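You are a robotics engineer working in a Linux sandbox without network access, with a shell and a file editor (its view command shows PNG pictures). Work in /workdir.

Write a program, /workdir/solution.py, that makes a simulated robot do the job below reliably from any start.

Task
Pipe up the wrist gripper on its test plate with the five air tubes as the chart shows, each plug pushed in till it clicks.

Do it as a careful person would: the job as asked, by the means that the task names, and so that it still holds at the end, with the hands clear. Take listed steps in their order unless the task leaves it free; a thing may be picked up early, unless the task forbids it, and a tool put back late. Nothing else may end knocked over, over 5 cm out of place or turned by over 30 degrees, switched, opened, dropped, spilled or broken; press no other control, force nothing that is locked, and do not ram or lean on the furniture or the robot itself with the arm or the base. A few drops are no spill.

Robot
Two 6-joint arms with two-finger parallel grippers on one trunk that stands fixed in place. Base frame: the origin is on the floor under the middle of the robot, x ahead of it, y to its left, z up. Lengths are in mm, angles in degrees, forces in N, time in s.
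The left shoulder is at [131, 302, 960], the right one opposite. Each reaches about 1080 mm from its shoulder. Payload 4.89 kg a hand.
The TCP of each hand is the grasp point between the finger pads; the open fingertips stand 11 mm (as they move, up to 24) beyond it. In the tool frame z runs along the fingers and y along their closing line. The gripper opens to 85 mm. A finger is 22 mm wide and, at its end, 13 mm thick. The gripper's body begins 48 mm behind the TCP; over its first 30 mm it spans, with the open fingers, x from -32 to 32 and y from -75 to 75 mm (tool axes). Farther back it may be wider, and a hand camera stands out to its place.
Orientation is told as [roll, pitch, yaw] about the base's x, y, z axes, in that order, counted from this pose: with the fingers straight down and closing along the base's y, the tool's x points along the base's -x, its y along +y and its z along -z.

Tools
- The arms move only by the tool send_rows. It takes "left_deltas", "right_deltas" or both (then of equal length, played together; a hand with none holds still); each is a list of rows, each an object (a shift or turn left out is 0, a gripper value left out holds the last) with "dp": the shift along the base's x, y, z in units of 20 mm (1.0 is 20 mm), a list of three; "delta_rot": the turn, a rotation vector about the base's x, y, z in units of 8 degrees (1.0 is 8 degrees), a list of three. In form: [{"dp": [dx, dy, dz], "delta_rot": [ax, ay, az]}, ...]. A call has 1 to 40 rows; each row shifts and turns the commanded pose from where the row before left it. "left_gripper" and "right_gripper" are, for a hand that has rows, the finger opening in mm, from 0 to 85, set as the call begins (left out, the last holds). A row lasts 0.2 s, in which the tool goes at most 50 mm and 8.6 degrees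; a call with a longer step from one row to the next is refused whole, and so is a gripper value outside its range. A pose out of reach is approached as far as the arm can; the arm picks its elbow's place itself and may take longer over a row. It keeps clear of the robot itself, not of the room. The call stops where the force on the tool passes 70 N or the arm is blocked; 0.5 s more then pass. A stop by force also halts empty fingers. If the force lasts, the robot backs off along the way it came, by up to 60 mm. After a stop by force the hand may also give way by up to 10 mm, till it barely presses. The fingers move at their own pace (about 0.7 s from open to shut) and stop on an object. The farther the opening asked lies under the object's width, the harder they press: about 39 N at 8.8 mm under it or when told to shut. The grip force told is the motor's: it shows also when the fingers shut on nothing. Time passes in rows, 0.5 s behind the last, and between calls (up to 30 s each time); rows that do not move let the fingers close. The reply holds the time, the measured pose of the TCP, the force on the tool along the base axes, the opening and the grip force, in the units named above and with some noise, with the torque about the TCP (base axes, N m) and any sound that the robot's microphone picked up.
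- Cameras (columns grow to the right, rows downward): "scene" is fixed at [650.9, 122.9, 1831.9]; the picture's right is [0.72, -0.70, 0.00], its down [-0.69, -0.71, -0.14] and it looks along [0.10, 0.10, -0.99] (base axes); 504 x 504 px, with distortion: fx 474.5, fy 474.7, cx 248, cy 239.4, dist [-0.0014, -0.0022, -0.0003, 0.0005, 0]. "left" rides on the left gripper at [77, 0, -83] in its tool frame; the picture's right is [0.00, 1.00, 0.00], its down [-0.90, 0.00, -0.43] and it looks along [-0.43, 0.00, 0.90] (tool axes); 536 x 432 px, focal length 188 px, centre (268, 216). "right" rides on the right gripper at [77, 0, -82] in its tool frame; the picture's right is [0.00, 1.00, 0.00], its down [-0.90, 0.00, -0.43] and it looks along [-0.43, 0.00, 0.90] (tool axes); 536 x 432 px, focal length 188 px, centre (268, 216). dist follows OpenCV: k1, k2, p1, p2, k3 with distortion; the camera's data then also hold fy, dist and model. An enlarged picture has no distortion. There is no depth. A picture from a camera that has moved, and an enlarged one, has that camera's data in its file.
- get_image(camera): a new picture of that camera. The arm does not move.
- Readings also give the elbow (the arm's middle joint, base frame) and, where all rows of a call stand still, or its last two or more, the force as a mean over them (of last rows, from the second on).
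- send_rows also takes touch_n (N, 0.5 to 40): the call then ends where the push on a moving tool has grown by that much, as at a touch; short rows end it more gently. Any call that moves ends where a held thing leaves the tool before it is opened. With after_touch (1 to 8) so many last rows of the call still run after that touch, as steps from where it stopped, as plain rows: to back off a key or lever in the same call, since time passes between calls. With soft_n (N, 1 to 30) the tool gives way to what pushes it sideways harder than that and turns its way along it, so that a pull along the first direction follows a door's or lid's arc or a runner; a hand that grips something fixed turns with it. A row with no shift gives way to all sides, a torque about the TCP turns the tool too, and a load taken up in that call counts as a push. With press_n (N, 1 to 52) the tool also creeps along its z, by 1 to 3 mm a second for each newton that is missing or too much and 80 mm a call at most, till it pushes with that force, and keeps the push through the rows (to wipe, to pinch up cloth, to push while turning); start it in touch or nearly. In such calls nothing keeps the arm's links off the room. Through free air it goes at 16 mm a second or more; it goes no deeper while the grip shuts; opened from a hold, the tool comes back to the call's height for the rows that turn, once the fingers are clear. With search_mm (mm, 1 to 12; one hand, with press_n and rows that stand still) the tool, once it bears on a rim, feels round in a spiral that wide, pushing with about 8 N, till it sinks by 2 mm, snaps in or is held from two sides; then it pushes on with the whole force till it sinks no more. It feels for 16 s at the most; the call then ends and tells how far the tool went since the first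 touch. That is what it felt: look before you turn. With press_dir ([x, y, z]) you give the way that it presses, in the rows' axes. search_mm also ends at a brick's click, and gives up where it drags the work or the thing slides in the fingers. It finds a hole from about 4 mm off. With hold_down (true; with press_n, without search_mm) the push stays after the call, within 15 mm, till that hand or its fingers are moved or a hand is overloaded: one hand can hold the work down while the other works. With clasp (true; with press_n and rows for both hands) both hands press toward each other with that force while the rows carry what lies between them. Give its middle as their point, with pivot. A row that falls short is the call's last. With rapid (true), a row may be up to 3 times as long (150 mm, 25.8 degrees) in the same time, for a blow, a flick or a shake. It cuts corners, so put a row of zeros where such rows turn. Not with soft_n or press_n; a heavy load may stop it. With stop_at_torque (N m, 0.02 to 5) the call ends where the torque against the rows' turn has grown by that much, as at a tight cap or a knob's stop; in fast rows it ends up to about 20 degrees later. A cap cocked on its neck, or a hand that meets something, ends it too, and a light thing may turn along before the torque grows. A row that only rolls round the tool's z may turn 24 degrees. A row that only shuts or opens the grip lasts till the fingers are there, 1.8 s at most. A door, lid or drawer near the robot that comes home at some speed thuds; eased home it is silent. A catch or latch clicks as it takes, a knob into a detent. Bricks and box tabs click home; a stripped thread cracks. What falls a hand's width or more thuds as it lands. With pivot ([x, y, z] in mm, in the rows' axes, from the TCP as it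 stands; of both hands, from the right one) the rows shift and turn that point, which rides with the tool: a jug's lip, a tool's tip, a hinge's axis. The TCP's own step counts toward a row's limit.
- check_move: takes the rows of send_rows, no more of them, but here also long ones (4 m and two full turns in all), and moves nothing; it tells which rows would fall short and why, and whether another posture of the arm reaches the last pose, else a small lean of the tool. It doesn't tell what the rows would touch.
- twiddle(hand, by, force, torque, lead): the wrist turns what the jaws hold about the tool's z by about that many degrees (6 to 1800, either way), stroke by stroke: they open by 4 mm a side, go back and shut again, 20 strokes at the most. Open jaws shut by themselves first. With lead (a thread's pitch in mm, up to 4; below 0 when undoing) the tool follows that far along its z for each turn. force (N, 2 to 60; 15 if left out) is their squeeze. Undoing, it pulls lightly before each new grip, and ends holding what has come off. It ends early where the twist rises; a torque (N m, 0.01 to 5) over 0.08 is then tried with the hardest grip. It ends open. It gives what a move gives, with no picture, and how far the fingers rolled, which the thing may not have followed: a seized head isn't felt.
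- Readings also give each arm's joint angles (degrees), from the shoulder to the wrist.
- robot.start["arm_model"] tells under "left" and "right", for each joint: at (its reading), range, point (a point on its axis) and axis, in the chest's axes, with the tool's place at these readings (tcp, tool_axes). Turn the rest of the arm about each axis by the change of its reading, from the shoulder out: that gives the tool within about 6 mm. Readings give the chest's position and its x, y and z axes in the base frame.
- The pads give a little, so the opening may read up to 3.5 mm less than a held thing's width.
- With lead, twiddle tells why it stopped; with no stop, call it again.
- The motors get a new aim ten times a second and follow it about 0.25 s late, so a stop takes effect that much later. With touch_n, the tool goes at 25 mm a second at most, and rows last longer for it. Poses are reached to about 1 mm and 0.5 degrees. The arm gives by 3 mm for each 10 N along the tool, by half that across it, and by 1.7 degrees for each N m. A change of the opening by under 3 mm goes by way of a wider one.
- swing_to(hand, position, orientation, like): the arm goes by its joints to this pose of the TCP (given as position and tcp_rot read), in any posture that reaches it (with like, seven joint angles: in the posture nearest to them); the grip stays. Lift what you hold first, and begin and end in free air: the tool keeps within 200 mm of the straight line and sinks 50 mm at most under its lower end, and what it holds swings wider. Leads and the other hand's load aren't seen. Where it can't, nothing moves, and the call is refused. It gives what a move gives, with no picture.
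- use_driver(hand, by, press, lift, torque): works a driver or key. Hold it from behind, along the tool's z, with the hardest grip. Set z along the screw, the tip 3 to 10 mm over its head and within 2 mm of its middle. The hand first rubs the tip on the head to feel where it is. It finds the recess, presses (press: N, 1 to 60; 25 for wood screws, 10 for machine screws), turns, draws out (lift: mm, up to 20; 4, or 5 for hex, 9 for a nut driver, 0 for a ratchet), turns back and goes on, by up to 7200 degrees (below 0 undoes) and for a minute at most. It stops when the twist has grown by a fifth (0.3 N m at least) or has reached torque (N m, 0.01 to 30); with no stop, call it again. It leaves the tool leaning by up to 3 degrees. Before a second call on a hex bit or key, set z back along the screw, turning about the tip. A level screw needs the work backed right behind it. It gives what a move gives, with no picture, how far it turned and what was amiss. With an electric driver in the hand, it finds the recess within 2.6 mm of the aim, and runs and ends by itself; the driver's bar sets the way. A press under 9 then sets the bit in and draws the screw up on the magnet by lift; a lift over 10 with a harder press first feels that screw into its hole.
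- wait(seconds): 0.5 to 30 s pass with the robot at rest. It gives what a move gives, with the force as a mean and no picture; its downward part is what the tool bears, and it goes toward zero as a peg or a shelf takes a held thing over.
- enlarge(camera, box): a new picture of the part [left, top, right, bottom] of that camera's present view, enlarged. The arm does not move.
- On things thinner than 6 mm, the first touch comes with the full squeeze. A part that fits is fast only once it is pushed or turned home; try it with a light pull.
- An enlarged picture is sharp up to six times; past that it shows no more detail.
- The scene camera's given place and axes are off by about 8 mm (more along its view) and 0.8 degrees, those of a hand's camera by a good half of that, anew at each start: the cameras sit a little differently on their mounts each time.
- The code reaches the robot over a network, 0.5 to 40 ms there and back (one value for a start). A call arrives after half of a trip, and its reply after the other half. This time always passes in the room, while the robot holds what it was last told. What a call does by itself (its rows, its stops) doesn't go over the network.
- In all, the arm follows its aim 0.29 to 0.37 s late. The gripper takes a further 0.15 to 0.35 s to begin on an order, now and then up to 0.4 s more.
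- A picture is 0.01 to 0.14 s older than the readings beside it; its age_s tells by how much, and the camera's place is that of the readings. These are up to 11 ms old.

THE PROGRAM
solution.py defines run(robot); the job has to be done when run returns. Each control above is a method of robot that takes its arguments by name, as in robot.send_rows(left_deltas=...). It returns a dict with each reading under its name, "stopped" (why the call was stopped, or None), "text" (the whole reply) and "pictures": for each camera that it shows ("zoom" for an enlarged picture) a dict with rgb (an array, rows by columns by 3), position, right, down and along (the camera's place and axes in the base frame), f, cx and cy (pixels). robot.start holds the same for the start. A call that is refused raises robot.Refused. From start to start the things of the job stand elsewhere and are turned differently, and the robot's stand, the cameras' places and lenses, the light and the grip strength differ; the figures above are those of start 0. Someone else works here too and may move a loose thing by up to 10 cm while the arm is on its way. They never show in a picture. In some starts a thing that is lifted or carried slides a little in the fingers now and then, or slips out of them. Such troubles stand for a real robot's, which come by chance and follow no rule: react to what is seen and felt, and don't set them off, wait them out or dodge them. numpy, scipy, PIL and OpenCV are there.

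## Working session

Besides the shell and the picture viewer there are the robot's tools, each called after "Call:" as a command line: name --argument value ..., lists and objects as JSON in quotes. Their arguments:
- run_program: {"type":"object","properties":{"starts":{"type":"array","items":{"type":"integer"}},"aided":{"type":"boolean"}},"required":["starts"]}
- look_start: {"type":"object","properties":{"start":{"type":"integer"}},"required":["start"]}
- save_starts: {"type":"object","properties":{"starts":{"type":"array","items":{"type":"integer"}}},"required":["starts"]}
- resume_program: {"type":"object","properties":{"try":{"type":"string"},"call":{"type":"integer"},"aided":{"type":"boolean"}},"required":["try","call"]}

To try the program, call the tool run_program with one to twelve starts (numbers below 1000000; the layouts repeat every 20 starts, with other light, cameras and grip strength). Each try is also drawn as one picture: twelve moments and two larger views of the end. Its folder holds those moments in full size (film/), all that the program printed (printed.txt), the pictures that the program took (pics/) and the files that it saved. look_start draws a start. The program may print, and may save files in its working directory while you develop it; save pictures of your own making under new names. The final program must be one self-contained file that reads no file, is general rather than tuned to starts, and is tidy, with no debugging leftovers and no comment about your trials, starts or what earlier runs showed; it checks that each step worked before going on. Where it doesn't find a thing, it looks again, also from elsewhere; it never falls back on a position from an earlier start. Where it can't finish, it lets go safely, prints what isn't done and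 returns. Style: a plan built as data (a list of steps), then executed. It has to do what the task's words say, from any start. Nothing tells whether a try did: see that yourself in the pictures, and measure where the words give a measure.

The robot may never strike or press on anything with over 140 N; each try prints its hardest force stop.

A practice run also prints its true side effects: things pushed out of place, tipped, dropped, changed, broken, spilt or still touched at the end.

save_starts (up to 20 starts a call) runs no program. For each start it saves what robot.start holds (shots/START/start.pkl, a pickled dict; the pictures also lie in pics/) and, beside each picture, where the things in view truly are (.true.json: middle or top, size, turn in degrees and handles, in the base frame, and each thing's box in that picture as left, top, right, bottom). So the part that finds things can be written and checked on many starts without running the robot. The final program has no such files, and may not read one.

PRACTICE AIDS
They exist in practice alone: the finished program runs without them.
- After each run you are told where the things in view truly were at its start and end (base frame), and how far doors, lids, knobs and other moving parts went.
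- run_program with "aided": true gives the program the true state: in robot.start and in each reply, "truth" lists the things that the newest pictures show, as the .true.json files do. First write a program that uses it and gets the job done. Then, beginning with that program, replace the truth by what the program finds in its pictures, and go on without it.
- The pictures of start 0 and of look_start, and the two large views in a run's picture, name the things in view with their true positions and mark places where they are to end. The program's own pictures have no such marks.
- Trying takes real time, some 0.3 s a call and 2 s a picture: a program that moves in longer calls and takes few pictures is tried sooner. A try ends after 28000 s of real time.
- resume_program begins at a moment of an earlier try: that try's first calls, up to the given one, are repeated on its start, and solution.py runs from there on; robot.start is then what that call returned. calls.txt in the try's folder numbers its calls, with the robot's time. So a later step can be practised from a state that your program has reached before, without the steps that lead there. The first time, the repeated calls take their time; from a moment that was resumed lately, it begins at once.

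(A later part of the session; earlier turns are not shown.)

View /workdir/v/a.png

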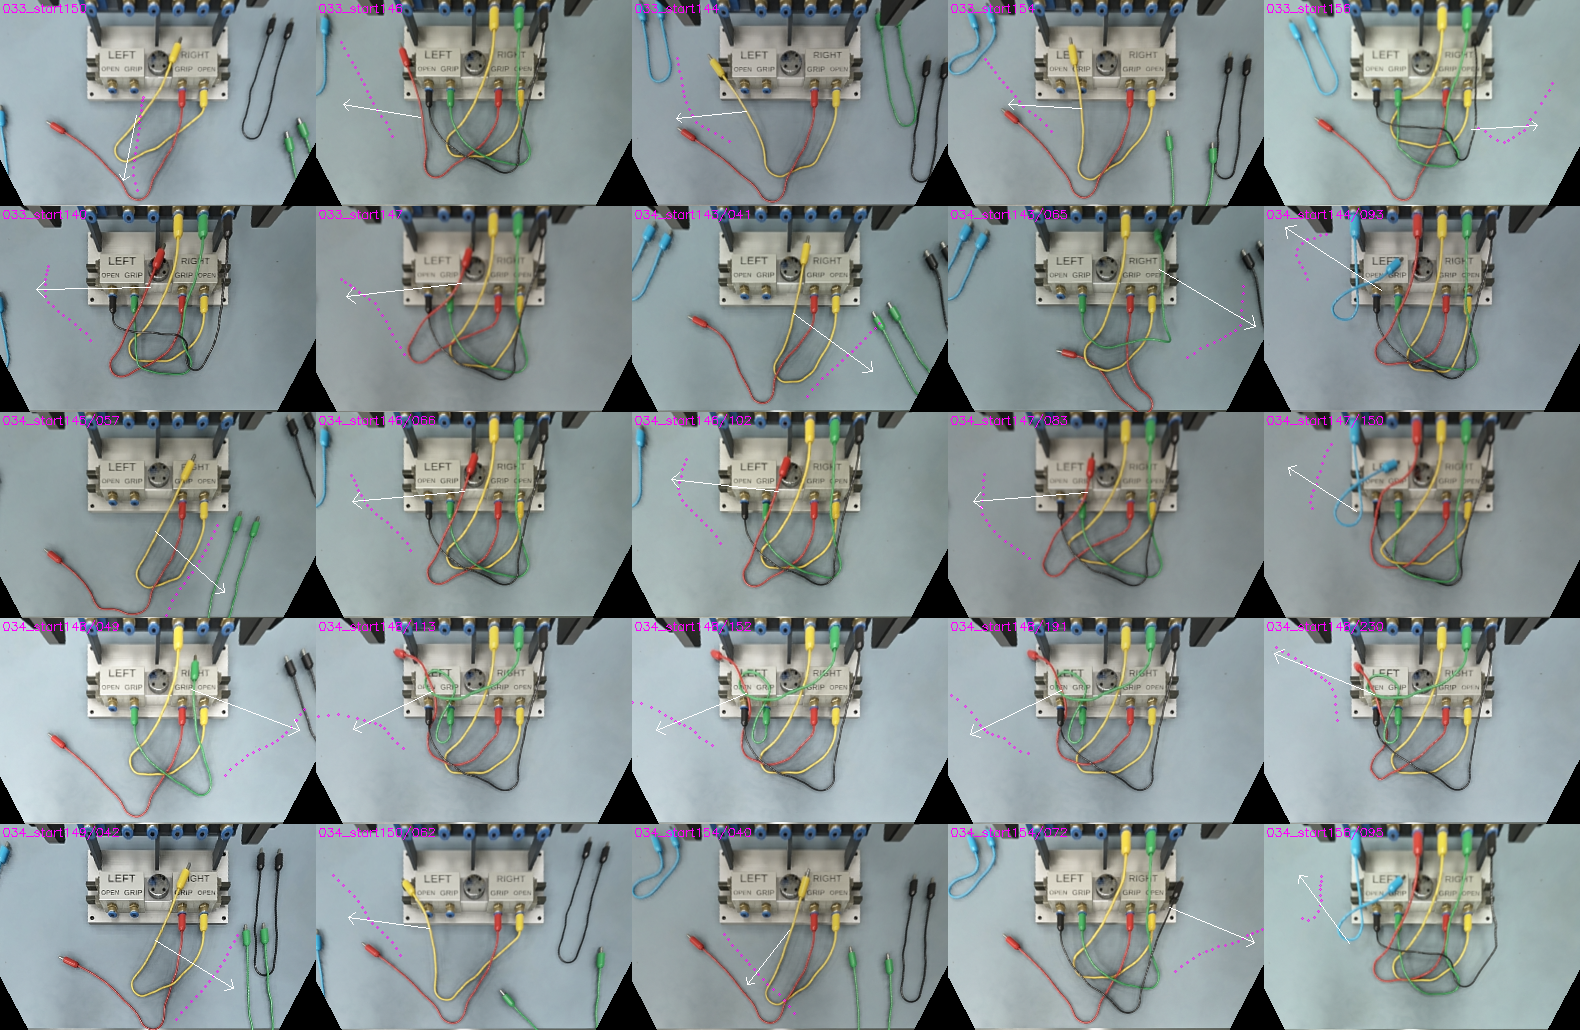

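```bash
cd /workdir && ls && wc -l src/*.py && cat dev1.py && cat mk.sh && cat ed.py
```

```text
core.py
core_old.py
cov.py
cr.py
cr2.py
cr3.py
cr4.py
cross.pkl
dev1.py
devp.py
devr.py
dv.py
e1.py
e2.py
e3.py
e4.py
e5.py
ed.py
fin.py
last3.py
lay.py
lay2.py
lg.sh
lib0.py
lib1.py
log.txt
m28.py
mk.sh
mont.py
p1.py
p2.py
p3.py
p4.py
ph.pkl
ph.py
ph2.py
ph3.py
pics
reg.py
reg2.py
reg3.py
rod.py
rod2.py
rod3.py
rod4.py
rod5.py
rod6.py
runs
shots
solution.py
sr.py
sr2.py
src
src_v1
src_v2
src_v3
src_v4
src_v5
src_v6
start0
t1.py
t10.py
t11.py
t12.py
t13.py
t14.py
t15.py
t16.py
t2.py
t3.py
t4.py
t5.py
t6.py
t7.py
t8.py
t9.py
top.py
top2.py
tr.py
trk.py
u1.py
u2.py
u3.py
u4.py
u5.py
u6.py
u7.py
u8.py
u9.py
v
w1.py
w2.py
w3.py
w4.py
w5.py
w6.py
w7.py
x.py
x1.py
x2.py
x3.py
x4.py
y1.py
y2.py
y3.py
y4.py
y5.py
y6.py
  202 src/a_head.py
  148 src/b_arm.py
  124 src/c_rig.py
  261 src/d_plug.py
  800 src/e_job.py
 1535 total


# ---------------- development wrapper
import pickle, time
np.set_printoptions(precision=1, suppress=True, linewidth=200)
FORCE = False
DROPS = 2
MISSES = 2
MAXT, MAXBAD, GIVEUP = 1900, 12, True
STATE = {'n': 0, 'truth': [], 't': 0}
_print = print
LOG = open('log.txt', 'w')
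def log(*a): _print(*a, file=LOG, flush=True)
class Abort(BaseException): pass
def print(*a):
    _print(f"[{STATE['t']:.0f}s n{STATE['n']}]", *a); log('!!', *a); STATE['bad'] = STATE.get('bad', 0) + 1
def true_plugs(frame, colour, yaw=None):
    out = []
    for t in STATE['truth']:
        if t['name'] == colour + ' tube plug':
            y = t['yaw'] + 90 - turn_vector(frame.axes)[2]
            if yaw is not None and abs((y - yaw + 180) % 360 - 180) > 90: y += 180
            p = Plug(frame.axes.T @ (np.array(t['centre'], float) - frame.origin), (y + 180) % 360 - 180, t['tilt'] - 90)
            p.front = p.at(8); out.append(p)
    return out
def save(kind, **data):
    STATE['n'] += 1
    def pack(v):
        if isinstance(v, View): return dict(rgb=v.rgb.astype(np.uint8), f=v.f, cx=v.centre[0], cy=v.centre[1], position=v.position, axes=v.axes, bench=v.bench_colour)
        if isinstance(v, Plug): return dict(front=v.front, yaw=v.yaw, pitch=v.pitch)
        if isinstance(v, list): return [pack(x) for x in v]
        return v
    job = STATE['job']
    data['truth'] = {c: pack(true_plugs(job.frame, c)) for c in COLOURS}
    data['entered'] = dict(job.entered)
    pickle.dump({k: pack(v) for k, v in data.items()}, open(f"{STATE['n']:03d}_{kind}.pkl", 'wb'))
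    return STATE['n']
def fmt(p): return 'None' if p is None else f'({p.front[0]:.1f},{p.front[1]:.1f},{p.front[2]:.1f}) y{p.yaw:.0f} p{p.pitch:.1f}'
def short(ps): return ' '.join(f'({p.front[0]:.0f},{p.front[1]:.0f},{p.front[2]:.0f},y{p.yaw:.0f}' + (f',s{p.score:.2f})' if p.score else ')') for p in ps)
class Spy:
    def __init__(s, robot): s.r = robot; s.start = robot.start; s.Refused = robot.Refused; STATE['calls'] = 0
    def __getattr__(s, name):
        def call(**kw):
            rep = getattr(s.r, name)(**kw); STATE['calls'] += 1
            if 'truth' in rep and rep.get('pictures'): STATE['truth'] = rep['truth']
            if 't' in rep: STATE['t'] = rep['t']
            if rep.get('stopped'): log('      STOP', STATE['t'], 'call', STATE['calls'], rep['stopped'][:110])
            for line in rep['text'].split('\n'):
                if 'heard' in line and 'snap' not in line: log('      ', line)
            return rep
        return call
def hook(cls, name):
    def deco(f):
        old = getattr(cls, name); setattr(cls, name, lambda *a, **k: f(old, *a, **k))
    return deco
def ghook(name):
    def deco(f):
        old = globals()[name]; globals()[name] = lambda *a, **k: f(old, *a, **k)
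    return deco
@hook(Job, '__init__')
def _(old, s, robot): STATE['job'] = s; old(s, robot)
@hook(Job, 'calibrate_right')
def _(old, s):
    old(s); log('rig', s.frame.origin, turn_vector(s.frame.axes), 'mounts', s.left.mount, s.right.mount, s.left.bench_colour, s.right.bench_colour, 't', STATE['t'])
    pickle.dump((s.frame.origin, s.frame.axes, s.left.mount, s.right.mount, s.left.bench_colour, s.right.bench_colour), open('calib.pkl', 'wb'))
@hook(Job, 'connect')
def _(old, s, colour, port):
    STATE['colour'] = colour; log(colour, port, 't', STATE['t'], 'call', STATE['calls'])
    try: old(s, colour, port)
    except Trouble as e:
        if 'could be taken' in str(e) and GIVEUP: print(colour, port, e); raise Abort
        raise
@hook(Job, 'loose_plugs')
def _(old, s, view, colour):
    if STATE.get('quiet'): return old(s, view, colour)
    if STATE['t'] > MAXT or STATE.get('bad', 0) > MAXBAD: raise Abort
    est = old(s, view, colour); n = save('over', view=view, colour=colour, ests=est)
    tr = [p for p in true_plugs(s.frame, colour) if all(np.linalg.norm(p.front - PORTS[k]) > 20 for k in s.entered)]
    log('  ', n, 'over', short(est), '| true', short(tr))
    return est
@hook(Job, 'measure')
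def _(old, s, views, plug, colour):
    est = old(s, views, plug, colour)
    tr = min(true_plugs(s.frame, colour, (est or plug).yaw), key=lambda p: np.linalg.norm(p.front - plug.front), default=None)
    n = save('close', views=views, colour=colour, plug=plug, est=est, true=tr)
    log('  ', n, 'close', fmt(est), '| true', fmt(tr), 'crowd %.3f' % clutter(views, est.at(HOLD), est.yaw, (-12, 13), (10, 28), np.min) if est else '')
    return est
@hook(Job, 'take')
def _(old, s, g, *a):
    try: old(s, g, *a)
    finally: log('      take', g.arm.name, 'lean', g.lean, 'at', g.position, 'err', g.arm.pose[0] - g.position, 'w', g.arm.width, 'slack %.1f' % g.slack)
@ghook('raise_course')
def _(old, course, views, colour):
    r = old(course, views, colour); n = save('course', views=views, colour=colour, courses=[r])
    log('  ', n, 'course', colour, len(r), round(r[:, 2].max())); return r
@hook(Job, 'choose_pull')
def _(old, s, *a):
    p, g = old(s, *a)
    log('      pull', len(a[0]), p and f'{p.colour} {g.arm.name} cost {p.cost:.0f} {p.point} -> {p.goal[:2]} twist {p.twist:.0f} lift {p.lift:.0f} plug {short([p.plug])}'); return p, g
@hook(Job, 'covering_tubes')
def _(old, s, *a):
    r = old(s, *a)
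    if r: log('      covering', list(r))
    return r
@hook(Job, 'courses_of')
def _(old, s, *a):
    STATE['quiet'] = True; r = old(s, *a); STATE['quiet'] = False
    return r
@hook(Job, 'drag')
def _(old, s, wanted, courses, *a):
    if wanted not in courses: log('      LANE', list(courses))
    return old(s, wanted, courses, *a)
@ghook('snagged_side')
def _(old, *a):
    r = old(*a)
    if r: log('      SNAG', r)
    elif FORCE and a[2] in ('green', 'black') and STATE['job'].mouth[2] == 0 and a[2] not in STATE.setdefault('forced', []):
        STATE['forced'].append(a[2]); log('      forced SNAG'); return -1
    return r
@ghook('fit_tube')
def _(old, view, colour, point, yaw):
    r = old(view, colour, point, yaw)
    if point[0] == -18: return r
    n = save('tube', view=view, colour=colour, point=point, yaw=yaw); log('  ', n, 'tube', point, round(yaw), r); return r
@ghook('fit_held')
def _(old, held, view, colour):
    est, match = old(held, view, colour)
    job = STATE['job']; position, axes = job.left.pose; up = axes @ DOWN
    p = min(true_plugs(job.frame, colour), key=lambda p: np.linalg.norm(p.at(-8) - position - 18 * axes[:, 2]), default=None); tr = None
    if p is not None:
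        tr = Plug(up.T @ (p.at(-8) - position), 0, p.pitch - np.degrees(np.arcsin(up[2, 0]))); tr.front = tr.at(8)
    n = save('held', view=view, colour=colour, held=held, true=tr, est=est, pose=job.left.pose, tag='', local=True)
    log('  ', n, 'held', fmt(held), '| est', fmt(est), '%.2f' % match, '| true', fmt(tr), 'w', job.left.width)
    return est, match
@hook(Arm, 'move')
def _(old, s, *a, **k):
    before = s.pose[0]; r = old(s, *a, **k)
    if k.get('step') in (1, 2) and k.get('rest') == 2: log('      push by %.1f to' % (s.pose[0] - before)[0], s.pose[0], 'F', s.force, 'clicks', s.clicks)
    if 'search_mm' in k: log('      search', s.pose[0], s.force, s.reply['text'].split(chr(10))[0][:200], '|', s.reply['stopped'])
    if 'out of reach' in s.reply['text']: print('REACH', s.name, a[0], s.pose[0])
    return r
@hook(Job, 'seat_gaps')
def _(old, s, ports):
    STATE['views'] = []; r = old(s, ports); n = save('seat', views=STATE['views'], colour='', ports=ports)
    log('  ', n, 'gaps', {k: None if v is None else round(float(v), 1) for k, v in r.items()}); return r
@hook(Arm, 'look')
def _(old, s, *a):
    v = old(s, *a); STATE.setdefault('views', []).append(v); del STATE['views'][:-2]; return v
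@hook(Job, 'wide_pictures')
def _(old, s):
    skip = 2 if int(s.robot.start['right_position'][0]) % 3 == 0 else 0
    for i, p in enumerate(old(s)):
        if i >= skip:
            pickle.dump(p, open(f'wide{i}.pkl', 'wb')); log('wide', i); yield p
@hook(Job, 'bring')
def _(old, s, held, port):
    if 'plan' not in STATE:
        STATE['rng'] = rng = np.random.default_rng(int(abs(s.robot.start['left_position'][0] * 10 + s.robot.start['right_position'][1] * 1000)))
        STATE['plan'] = list(rng.choice(list(PORTS), DROPS, replace=False, p=np.array([1] * 4 + [2] * 6) / 16))
    if port in STATE['plan']:
        STATE['plan'].remove(port); STATE['drop'] = STATE['rng'].choice([1, 2, 3, 3, 3, 4, 5])
    try: old(s, held, port)
    finally: STATE['drop'] = 0
@hook(Job, 'carry')
def _(old, s, position, *a, **k):
    if STATE.get('drop'):
        STATE['drop'] -= 1
        if not STATE['drop']:
            arm = s.left; arm.move(arm.aim[0] + STATE['rng'].uniform(0.2, 1) * (position - arm.aim[0]), step=15)
            log('      DROP at', arm.pose[0]); arm.grip(22); arm.grip(0)
    return old(s, position, *a, **k)
_hand_pose = Job.hand_pose
Job.hand_pose = staticmethod(lambda held, tip: _hand_pose(held, tip + STATE.get('bias', 0)))
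@hook(Job, 'enter')
def _(old, s, held, colour, port):
    rng = STATE['rng']
    if 'misses' not in STATE: STATE['misses'] = list(rng.choice(list(PORTS), MISSES, replace=False))
    if port in STATE['misses']:
        STATE['misses'].remove(port)
        STATE['bias'] = np.array([(-3, 0, 3), (2.7, 0, -2.7), (0, 2.5, 1), (0, -2.5, -1)][rng.integers(4)], float); log('      BIAS', STATE['bias'])
    try: old(s, held, colour, port)
    finally: STATE['bias'] = 0
@hook(Job, 'plugs_on_rig')
def _(old, s, view, colour):
    r = old(s, view, colour); log('      STRAY', short(r)); return r
real_run = run
def run(robot):
    global FORCE
    t = time.time(); FORCE = FORCE and int(robot.start['left_position'][0]) % 3 == 0
    try: real_run(Spy(robot))
    except Abort: _print('ABORT')
    _print('clicked', len(STATE['job'].clicked), 'heard', STATE['job'].left.clicks, 'real', round(time.time() - t), 'cpu', round(time.process_time()))
cd /workdir; cat src/[a-e]_*.py > core.py; cat core.py $1 > solution.py; python3 -c "import solution"
class F:
    def __init__(s,path): s.path=path; s.s=open(path).read()
    def rep(s,old,new):
        assert s.s.count(old)==1,(s.s.count(old),old); s.s=s.s.replace(old,new); s.save()
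    def between(s,a,b,new):
        i=s.s.index(a);j=s.s.index(b,i);s.s=s.s[:i]+new+s.s[j:]; s.save()
    def add(s,t): s.s=s.s.rstrip('\n')+'\n\n\n'+t.strip('\n')+'\n\n\n'; s.save()
    def save(s): open(s.path,'w').write(s.s)
A,B,C,D,E,DEV=[F(p) for p in ('src/a_head.py','src/b_arm.py','src/c_rig.py','src/d_plug.py','src/e_job.py','dev1.py')]
```

```bash
cd /workdir && cat src/a_head.py src/b_arm.py
```

```text
"""Pipes up the wrist gripper on its test plate with five air tubes.

Lengths are in mm, angles in degrees, forces in N. All planning is done in the rig's frame, which is
measured at the outset: its origin lies between the mouths of the gripper's ports, x points into the
ports, y to the left and z up.
"""
from dataclasses import dataclass, replace

import cv2
import numpy as np
from numpy.lib.stride_tricks import sliding_window_view
from scipy.optimize import least_squares
from scipy.spatial.distance import cdist
from scipy.spatial.transform import Rotation

# The piping chart as a list of stages, each a list of steps. A tube arches from the manifold over the gripper's
# ports, so those that it will cover come first. No loose end is left lying where the next tubes are drawn across.
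PLAN = [
    [('yellow', 'RIGHT OPEN'), ('red', 'RIGHT GRIP'), ('yellow', 'B')],
    [('green', 'LEFT GRIP'), ('green', 'C')],
    [('black', 'LEFT OPEN'), ('black', 'D')],
    [('red', 'A')],
    [('blue', 'AIR'), ('blue', 'P')],
]
TUBE_LENGTHS = {'blue': 280, 'red': 450, 'yellow': 450, 'green': 450, 'black': 450}
COLOURS = list(TUBE_LENGTHS)

# The rig's build: the mouths of its ports, and its solid parts as boxes (lowest and highest corner).
PORTS = {name: np.array(place, float) for name, place in {
    'LEFT OPEN': (0, 88, 0), 'LEFT GRIP': (0, 46, 0), 'RIGHT GRIP': (0, -46, 0), 'RIGHT OPEN': (0, -88, 0),
    'AIR': (84, 106, 67), 'P': (84, 48, 67), 'A': (84, 10, 67), 'B': (84, -28, 67), 'C': (84, -66, 67),
    'D': (84, -104, 67)}.items()}
BENCH = -33.0
BENCH_HEIGHT = 750.0  # a usual bench's, only to aim the first look
RIG = {
    'plate': ((-2, -145, BENCH), (148, 145, -25)),
    'left ports': ((0, 34, -25), (18, 100, 12)),
    'right ports': ((0, -100, -25), (18, -34, 12)),
    'gripper': ((18, -118, -25), (69, 118, 17.5)),
    'jaws': ((22, -139, -25), (65, 139, 8)),
    'flange': ((23, -20, -25), (64, 20, 20)),
    'manifold ports': ((84, -116, -25), (102, 118, 79)),
    'manifold': ((102, -123, -25), (143, 127, 83)),
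    'valves': ((143, -100, -25), (170, 10, 83)),
}
# The hands keep to the clear part of the bench around the rig; the charts and other fixtures stand beyond it.
BEYOND = [((229, -700, BENCH), (400, 260, 330)), ((170, -700, BENCH), (400, -375, 330)),
          ((-220, -700, BENCH), (400, -415, 130)), ((-220, 490, BENCH), (400, 700, 130))]
WORK_AREA = ((-185, -330, BENCH - 5), (150, 440, 100))
HANDY_AREA = ((-130, -300, BENCH - 5), (120, 420, 0))
LANE = ((-150, -128, BENCH - 5), (0, 128, 100))  # in front of the rig, where the tubes will hang
ON_RIG = ((0, -150, -10), (100, 150, 100))
CLEAR_HEIGHT = 135.0

# A plug as circles (place along its axis from the barrel's front, radius).
BARREL = ((0, 6.5), (-0.5, 7), (-25, 7), (-29.7, 4))
STEM = ((0, 3), (13.5, 3), (14, 2.5))
RADIUS, STEM_LENGTH, TUBE_RADIUS = 7.0, 14.0, 2.0
HOLD = -15.5  # where the pads' middle takes the barrel
PACE = 8.0  # between the points of a tube's course
PLUG_POINTS = 5  # so many of them a plug takes up
TUBE_FRICTION, PLUG_FRICTION = 1e-5, 3e-5  # on the bench, for each 16 mm, over the bending stiffness
# Hues against the bench's own colour, as log(red / green) + j log(blue / green).
HUES = {'blue': -0.63 + 0.13j, 'red': 0.98 - 0.1j, 'yellow': 0.15 - 0.8j, 'green': -0.63 - 0.49j, 'steel': 0.1 - 0.1j}

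DOWN = np.diag([-1.0, 1.0, -1.0])
X, Y, Z = np.eye(3)


class Trouble(Exception):
    """A step did not work out."""


def turn(*vector):
    return Rotation.from_rotvec(np.radians(vector)).as_matrix()


def turn_vector(matrix):
    return np.degrees(Rotation.from_matrix(matrix).as_rotvec())


def attitude(yaw=0.0, tilt=0.0, roll=0.0):
    """Tool axes with the fingers pointing down, leaning forward by tilt and heading along yaw."""
    return turn(0, 0, yaw) @ turn(0, -tilt, 0) @ turn(roll, 0, 0) @ DOWN


def unit(vector):
    return vector / np.linalg.norm(vector, axis=-1, keepdims=True)


def heading(yaw):
    return np.stack([np.cos(np.radians(yaw)), np.sin(np.radians(yaw)), np.zeros_like(yaw)], -1)


def bearing(vector):
    return np.degrees(np.arctan2(vector[..., 1], vector[..., 0]))


def wrap(angle, period=360):
    return (angle + period / 2) % period - period / 2


def grid(*axes):
    return np.stack(np.meshgrid(*axes, indexing='ij'), -1).astype(float)


def sample(image, uv):
    """Interpolates an image at pixel positions; what lies outside of it reads as its border."""
    uv = np.asarray(uv, np.float32)
    count = uv.size // 2
    rows = np.resize(uv, (count // 1024 + 1, 1024, 2))
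    values = cv2.remap(image, rows, None, cv2.INTER_LINEAR, borderMode=cv2.BORDER_REPLICATE)
    return values.reshape((-1,) + image.shape[2:])[:count].reshape(uv.shape[:-1] + image.shape[2:])


def ramp(value, low, high):
    return np.clip((value - low) / (high - low), 0, 1)


def within(points, boxes, margin=0.0):
    """Which points lie in any of the boxes."""
    inside = np.zeros(points.shape[:-1], bool)
    for low, high in boxes:
        inside |= ((points > np.subtract(low, margin)) & (points < np.add(high, margin))).all(-1)
    return inside


def other_colours(colour):
    return [other for other in COLOURS if other != colour]


class Frame:
    """The rig's frame within the robot's base frame."""

    def __init__(self):
        self.origin, self.axes = np.zeros(3), np.eye(3)

    def shift(self, offset, yaw):
        self.origin, self.axes = self.origin + self.axes @ offset, self.axes @ turn(0, 0, yaw)

    def from_base(self, position, axes):
        return self.axes.T @ (position - self.origin), self.axes.T @ axes

    def to_base(self, position, axes):
        return self.origin + self.axes @ position, self.axes @ axes


class View:
    """A picture and the camera that took it (axes: right, down, along)."""

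    def __init__(self, picture, position, axes, bench_colour=None):
        self.rgb, self.bench_colour = picture['rgb'].astype(np.float32), bench_colour
        self.f, self.centre = picture['f'], np.array([picture['cx'], picture['cy']])
        self.position, self.axes, self.maps = position, axes, {}

    def project(self, points):
        local = (np.asarray(points) - self.position) @ self.axes
        return self.centre + self.f * local[..., :2] / np.maximum(local[..., 2:], 1.0)

    def onto(self, point, height):
        """Where the line of sight through a point meets a level plane."""
        ray = point - self.position
        return self.position + ray * (height - self.position[2]) / ray[..., 2:]

    def shows(self, uv):
        return ((uv >= 0) & (uv <= np.array(self.rgb.shape[1::-1]) - 1)).all(-1)

    def read(self, image, points, unseen=0.0):
        """The values of an image of this view at points in space."""
        uv = self.project(points)
        return np.where(self.shows(uv).T, sample(image, uv).T, unseen).T

    def likeness(self, colour):
        """How much each pixel looks like a tube of this colour, or like a plug's steel stem, from 0 to 1."""
        if colour not in self.maps:
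            red, green, blue = np.log((cv2.GaussianBlur(self.rgb, (0, 0), 0.6) + 8) / (self.bench_colour + 8)).T
            hue, light = red - green + 1j * (blue - green), np.max([red, green, blue], 0)
            if colour == 'black':  # it is a little warmer than the shadows on the bench
                dark = light + 3 * (blue - red)
                thin = cv2.morphologyEx(dark, cv2.MORPH_BLACKHAT, np.ones((9, 9)))  # blur makes thin things paler
                thin *= 0.5 + 0.6 * ramp(cv2.dilate(np.abs(hue), np.ones((5, 5))), 0.45, 0.25)  # not a tube's shadow
                like = ramp(light, -0.25, -0.55) * ramp(dark - thin, -0.8, -1.2) * ramp(np.abs(hue), 0.45, 0.3)
                gloss = ramp(blue - red, -0.06, -0.12) * ramp(np.abs(hue), 0.45, 0.3)  # a streak along the barrel
                like = np.maximum(like, gloss * cv2.morphologyEx(like, cv2.MORPH_CLOSE, np.ones((13, 13))))
            elif colour == 'steel':
                like = ramp(light, -1.0, -0.6) * ramp(np.abs(hue - HUES[colour]), 0.3, 0.15)
            else:
                hue = hue / HUES[colour]
                like = ramp(hue.real, 0.25, 0.65) * ramp(np.abs(np.angle(hue, deg=True)), 26, 16)
            self.maps[colour] = np.ascontiguousarray(like.T, np.float32)
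        return self.maps[colour]

    def hidden(self, points, boxes, margin):
        """Which points lie in or behind any of the boxes."""
        rays = points - self.position + 1e-9
        behind = np.zeros(points.shape[:-1], bool)
        for low, high in boxes:
            near, far = ((np.add(side, pad) - self.position) / rays for side, pad in ((low, -margin), (high, margin)))
            behind |= np.minimum(near, far).max(-1) < np.minimum(np.maximum(near, far).min(-1), 1)
        return behind


class Chain:
    """An arm's kinematics, to tell which poses it reaches."""

    def __init__(self, model, chest):
        joints = [i for i, axis in enumerate(model['axis']) if any(axis)]
        self.rest, self.limits, self.axes, points = (
            np.array(model[key], float)[joints] for key in ('at', 'range', 'axis', 'point'))
        self.points, self.tcp, self.tool = points + chest, model['tcp'] + chest, np.array(model['tool_axes']).T
        self.limits[2, 0] = 15  # the elbow stays bent

    def forward(self, angles):
        axes, shift, points, directions = np.eye(3), np.zeros(3), [], []
        turns = Rotation.from_rotvec(self.axes * np.radians(angles - self.rest)[:, None]).as_matrix()
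        for joint, point, axis in zip(turns, self.points, self.axes):
            points.append(axes @ point + shift)
            directions.append(axes @ axis)
            shift, axes = shift + axes @ (point - joint @ point), axes @ joint
        return axes @ self.tcp + shift, axes @ self.tool, np.array(points), np.array(directions)

    def reaches(self, position, axes):
        angles = self.rest
        for _ in range(30):
            tcp, tool, points, directions = self.forward(angles)
            error = np.r_[position - tcp, 300 * np.radians(turn_vector(axes @ tool.T))]
            if np.linalg.norm(error) < 1:
                return True
            jacobian = np.r_[np.cross(directions, tcp - points).T, 300 * directions.T]
            step = np.degrees(jacobian.T @ np.linalg.solve(jacobian @ jacobian.T + 100 * np.eye(6), error))
            angles = np.clip(angles + step * min(1, 20 / np.abs(step).max()), *self.limits.T)
        return False


class Arm:
    """One arm with its gripper and camera, commanded in the rig's frame."""

    CAMERA_PLACE = np.array([77.0, 0.0, -82.5])
    CAMERA_AXES = turn(0, -25.5, 0) @ turn(0, 0, 90)

    def __init__(self, robot, name, frame):
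        self.robot, self.name, self.frame, self.reply = robot, name, frame, robot.start
        self.chest = np.array(robot.start['chest position'], float)
        self.chain = Chain(robot.start['arm_model'][name], self.chest)
        self.lens = robot.start['pictures'][name]
        self.mount = np.zeros(6)  # how the camera sits off its nominal place: a shift and a turn
        self.commanded = self.measured
        self.bench_colour = None
        self.clicks = self.pops = 0

    @property
    def measured(self):
        angles = self.reply[self.name + '_tcp_rot']
        return (np.array(self.reply[self.name + '_position'], float),
                Rotation.from_euler('xyz', angles, degrees=True).as_matrix() @ DOWN)

    @property
    def pose(self):
        return self.frame.from_base(*self.measured)

    @property
    def aim(self):
        return self.frame.from_base(*self.commanded)

    @property
    def width(self):
        return self.reply[self.name + '_gripper_width']

    @property
    def force(self):
        return self.frame.axes.T @ self.reply[self.name + '_ft_force']

    def reaches(self, position, axes):
        return self.chain.reaches(*self.frame.to_base(position, axes))

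    def wrist_turn(self, position, axes):
        """How far a pose (base frame) has the hand turned against the arm's own heading."""
        return wrap(bearing(axes[:, 1]) - 90 - bearing(position - self.chain.points[0]))

    def move(self, position, axes=None, step=45.0, rest=0, grip=None, **options):
        """Goes straight to a pose, by step mm a row, and tells whether the move ran to its end."""
        goal = self.frame.to_base(np.asarray(position, float), self.aim[1] if axes is None else axes)
        swing = self.wrist_turn(*goal) - self.wrist_turn(*self.commanded)
        if abs(swing) > 160:  # the shorter way round might take the wrist against its stop
            for _ in range(2):
                self.move(self.aim[0], turn(0, 0, swing / 3) @ self.aim[1])
        shift, twist = goal[0] - self.commanded[0], turn_vector(goal[1] @ self.commanded[1].T)
        count = int(max(np.linalg.norm(shift) / step, np.linalg.norm(twist) / 8)) + 1
        rows = [{'dp': list(shift / count / 20), 'delta_rot': list(twist / count / 8)}] * count + [{}] * rest
        if grip is not None:
            options[self.name + '_gripper'] = grip
        for first in range(0, len(rows), 40):
            self.reply = self.robot.send_rows(**{self.name + '_deltas': rows[first:first + 40]}, **options)
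            text = self.reply['text']
            sounds = ' '.join(line for line in text.splitlines() if 'heard' in line)
            self.clicks += 'snap' in sounds or 'click' in sounds
            self.pops += 'pop' in sounds
            if self.reply['stopped'] or 'out of reach' in text or 'search_mm' in options:
                self.commanded = self.measured
                return False
        self.commanded = goal
        return True

    def nudge(self, offset, **options):
        return self.move(self.aim[0] + offset, **options)

    def settle_at(self, position, tolerance):
        """Corrects the small error that a move leaves."""
        for _ in range(4):
            error = position - self.pose[0]
            if (np.abs(error) < tolerance).all():
                return
            self.nudge(error, rest=1)
        if np.linalg.norm(position - self.pose[0]) > 2:
            raise Trouble(f'the {self.name} hand did not get to its place')

    def grip(self, opening):
        self.nudge(np.zeros(3), grip=opening, rest=4)
        return self.width

    def camera(self, position, axes, mount=None):
        mount = self.mount if mount is None else mount
        return position + axes @ (self.CAMERA_PLACE + mount[:3]), axes @ turn(*mount[3:]) @ self.CAMERA_AXES

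    def look(self, target, zoom):
        """An enlarged picture around a point."""
        size = np.array(self.lens['rgb'].shape[1::-1])
        middle = View(self.lens, *self.camera(*self.pose)).project(target)
        corner = np.clip(middle - size / zoom / 2, 0, size - size / zoom)
        box = [round(float(value)) for value in (*corner, *(corner + size / zoom))]
        picture = self.robot.enlarge(camera=self.name, box=box)['pictures']['zoom']
        view = View(picture, *self.camera(*self.pose), self.bench_colour)
        view.hand = self.measured
        return view

    def travel(self, position, axes, **options):
        """Goes to a pose by way of a height that is clear of the rig and its tubes."""
        here = self.aim[0]
        if np.linalg.norm((position - here)[:2]) > 1 and min(here[2], position[2]) < CLEAR_HEIGHT:
            if here[2] < CLEAR_HEIGHT:
                self.move([*here[:2], CLEAR_HEIGHT])
            if position[2] < CLEAR_HEIGHT:
                self.move([*position[:2], CLEAR_HEIGHT], axes)
        return self.move(position, axes, **options)

    def park(self):
        side = 1 if self.name == 'left' else -1
        self.travel(*self.frame.from_base(self.chest + (480, 440 * side, 100), DOWN))
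```

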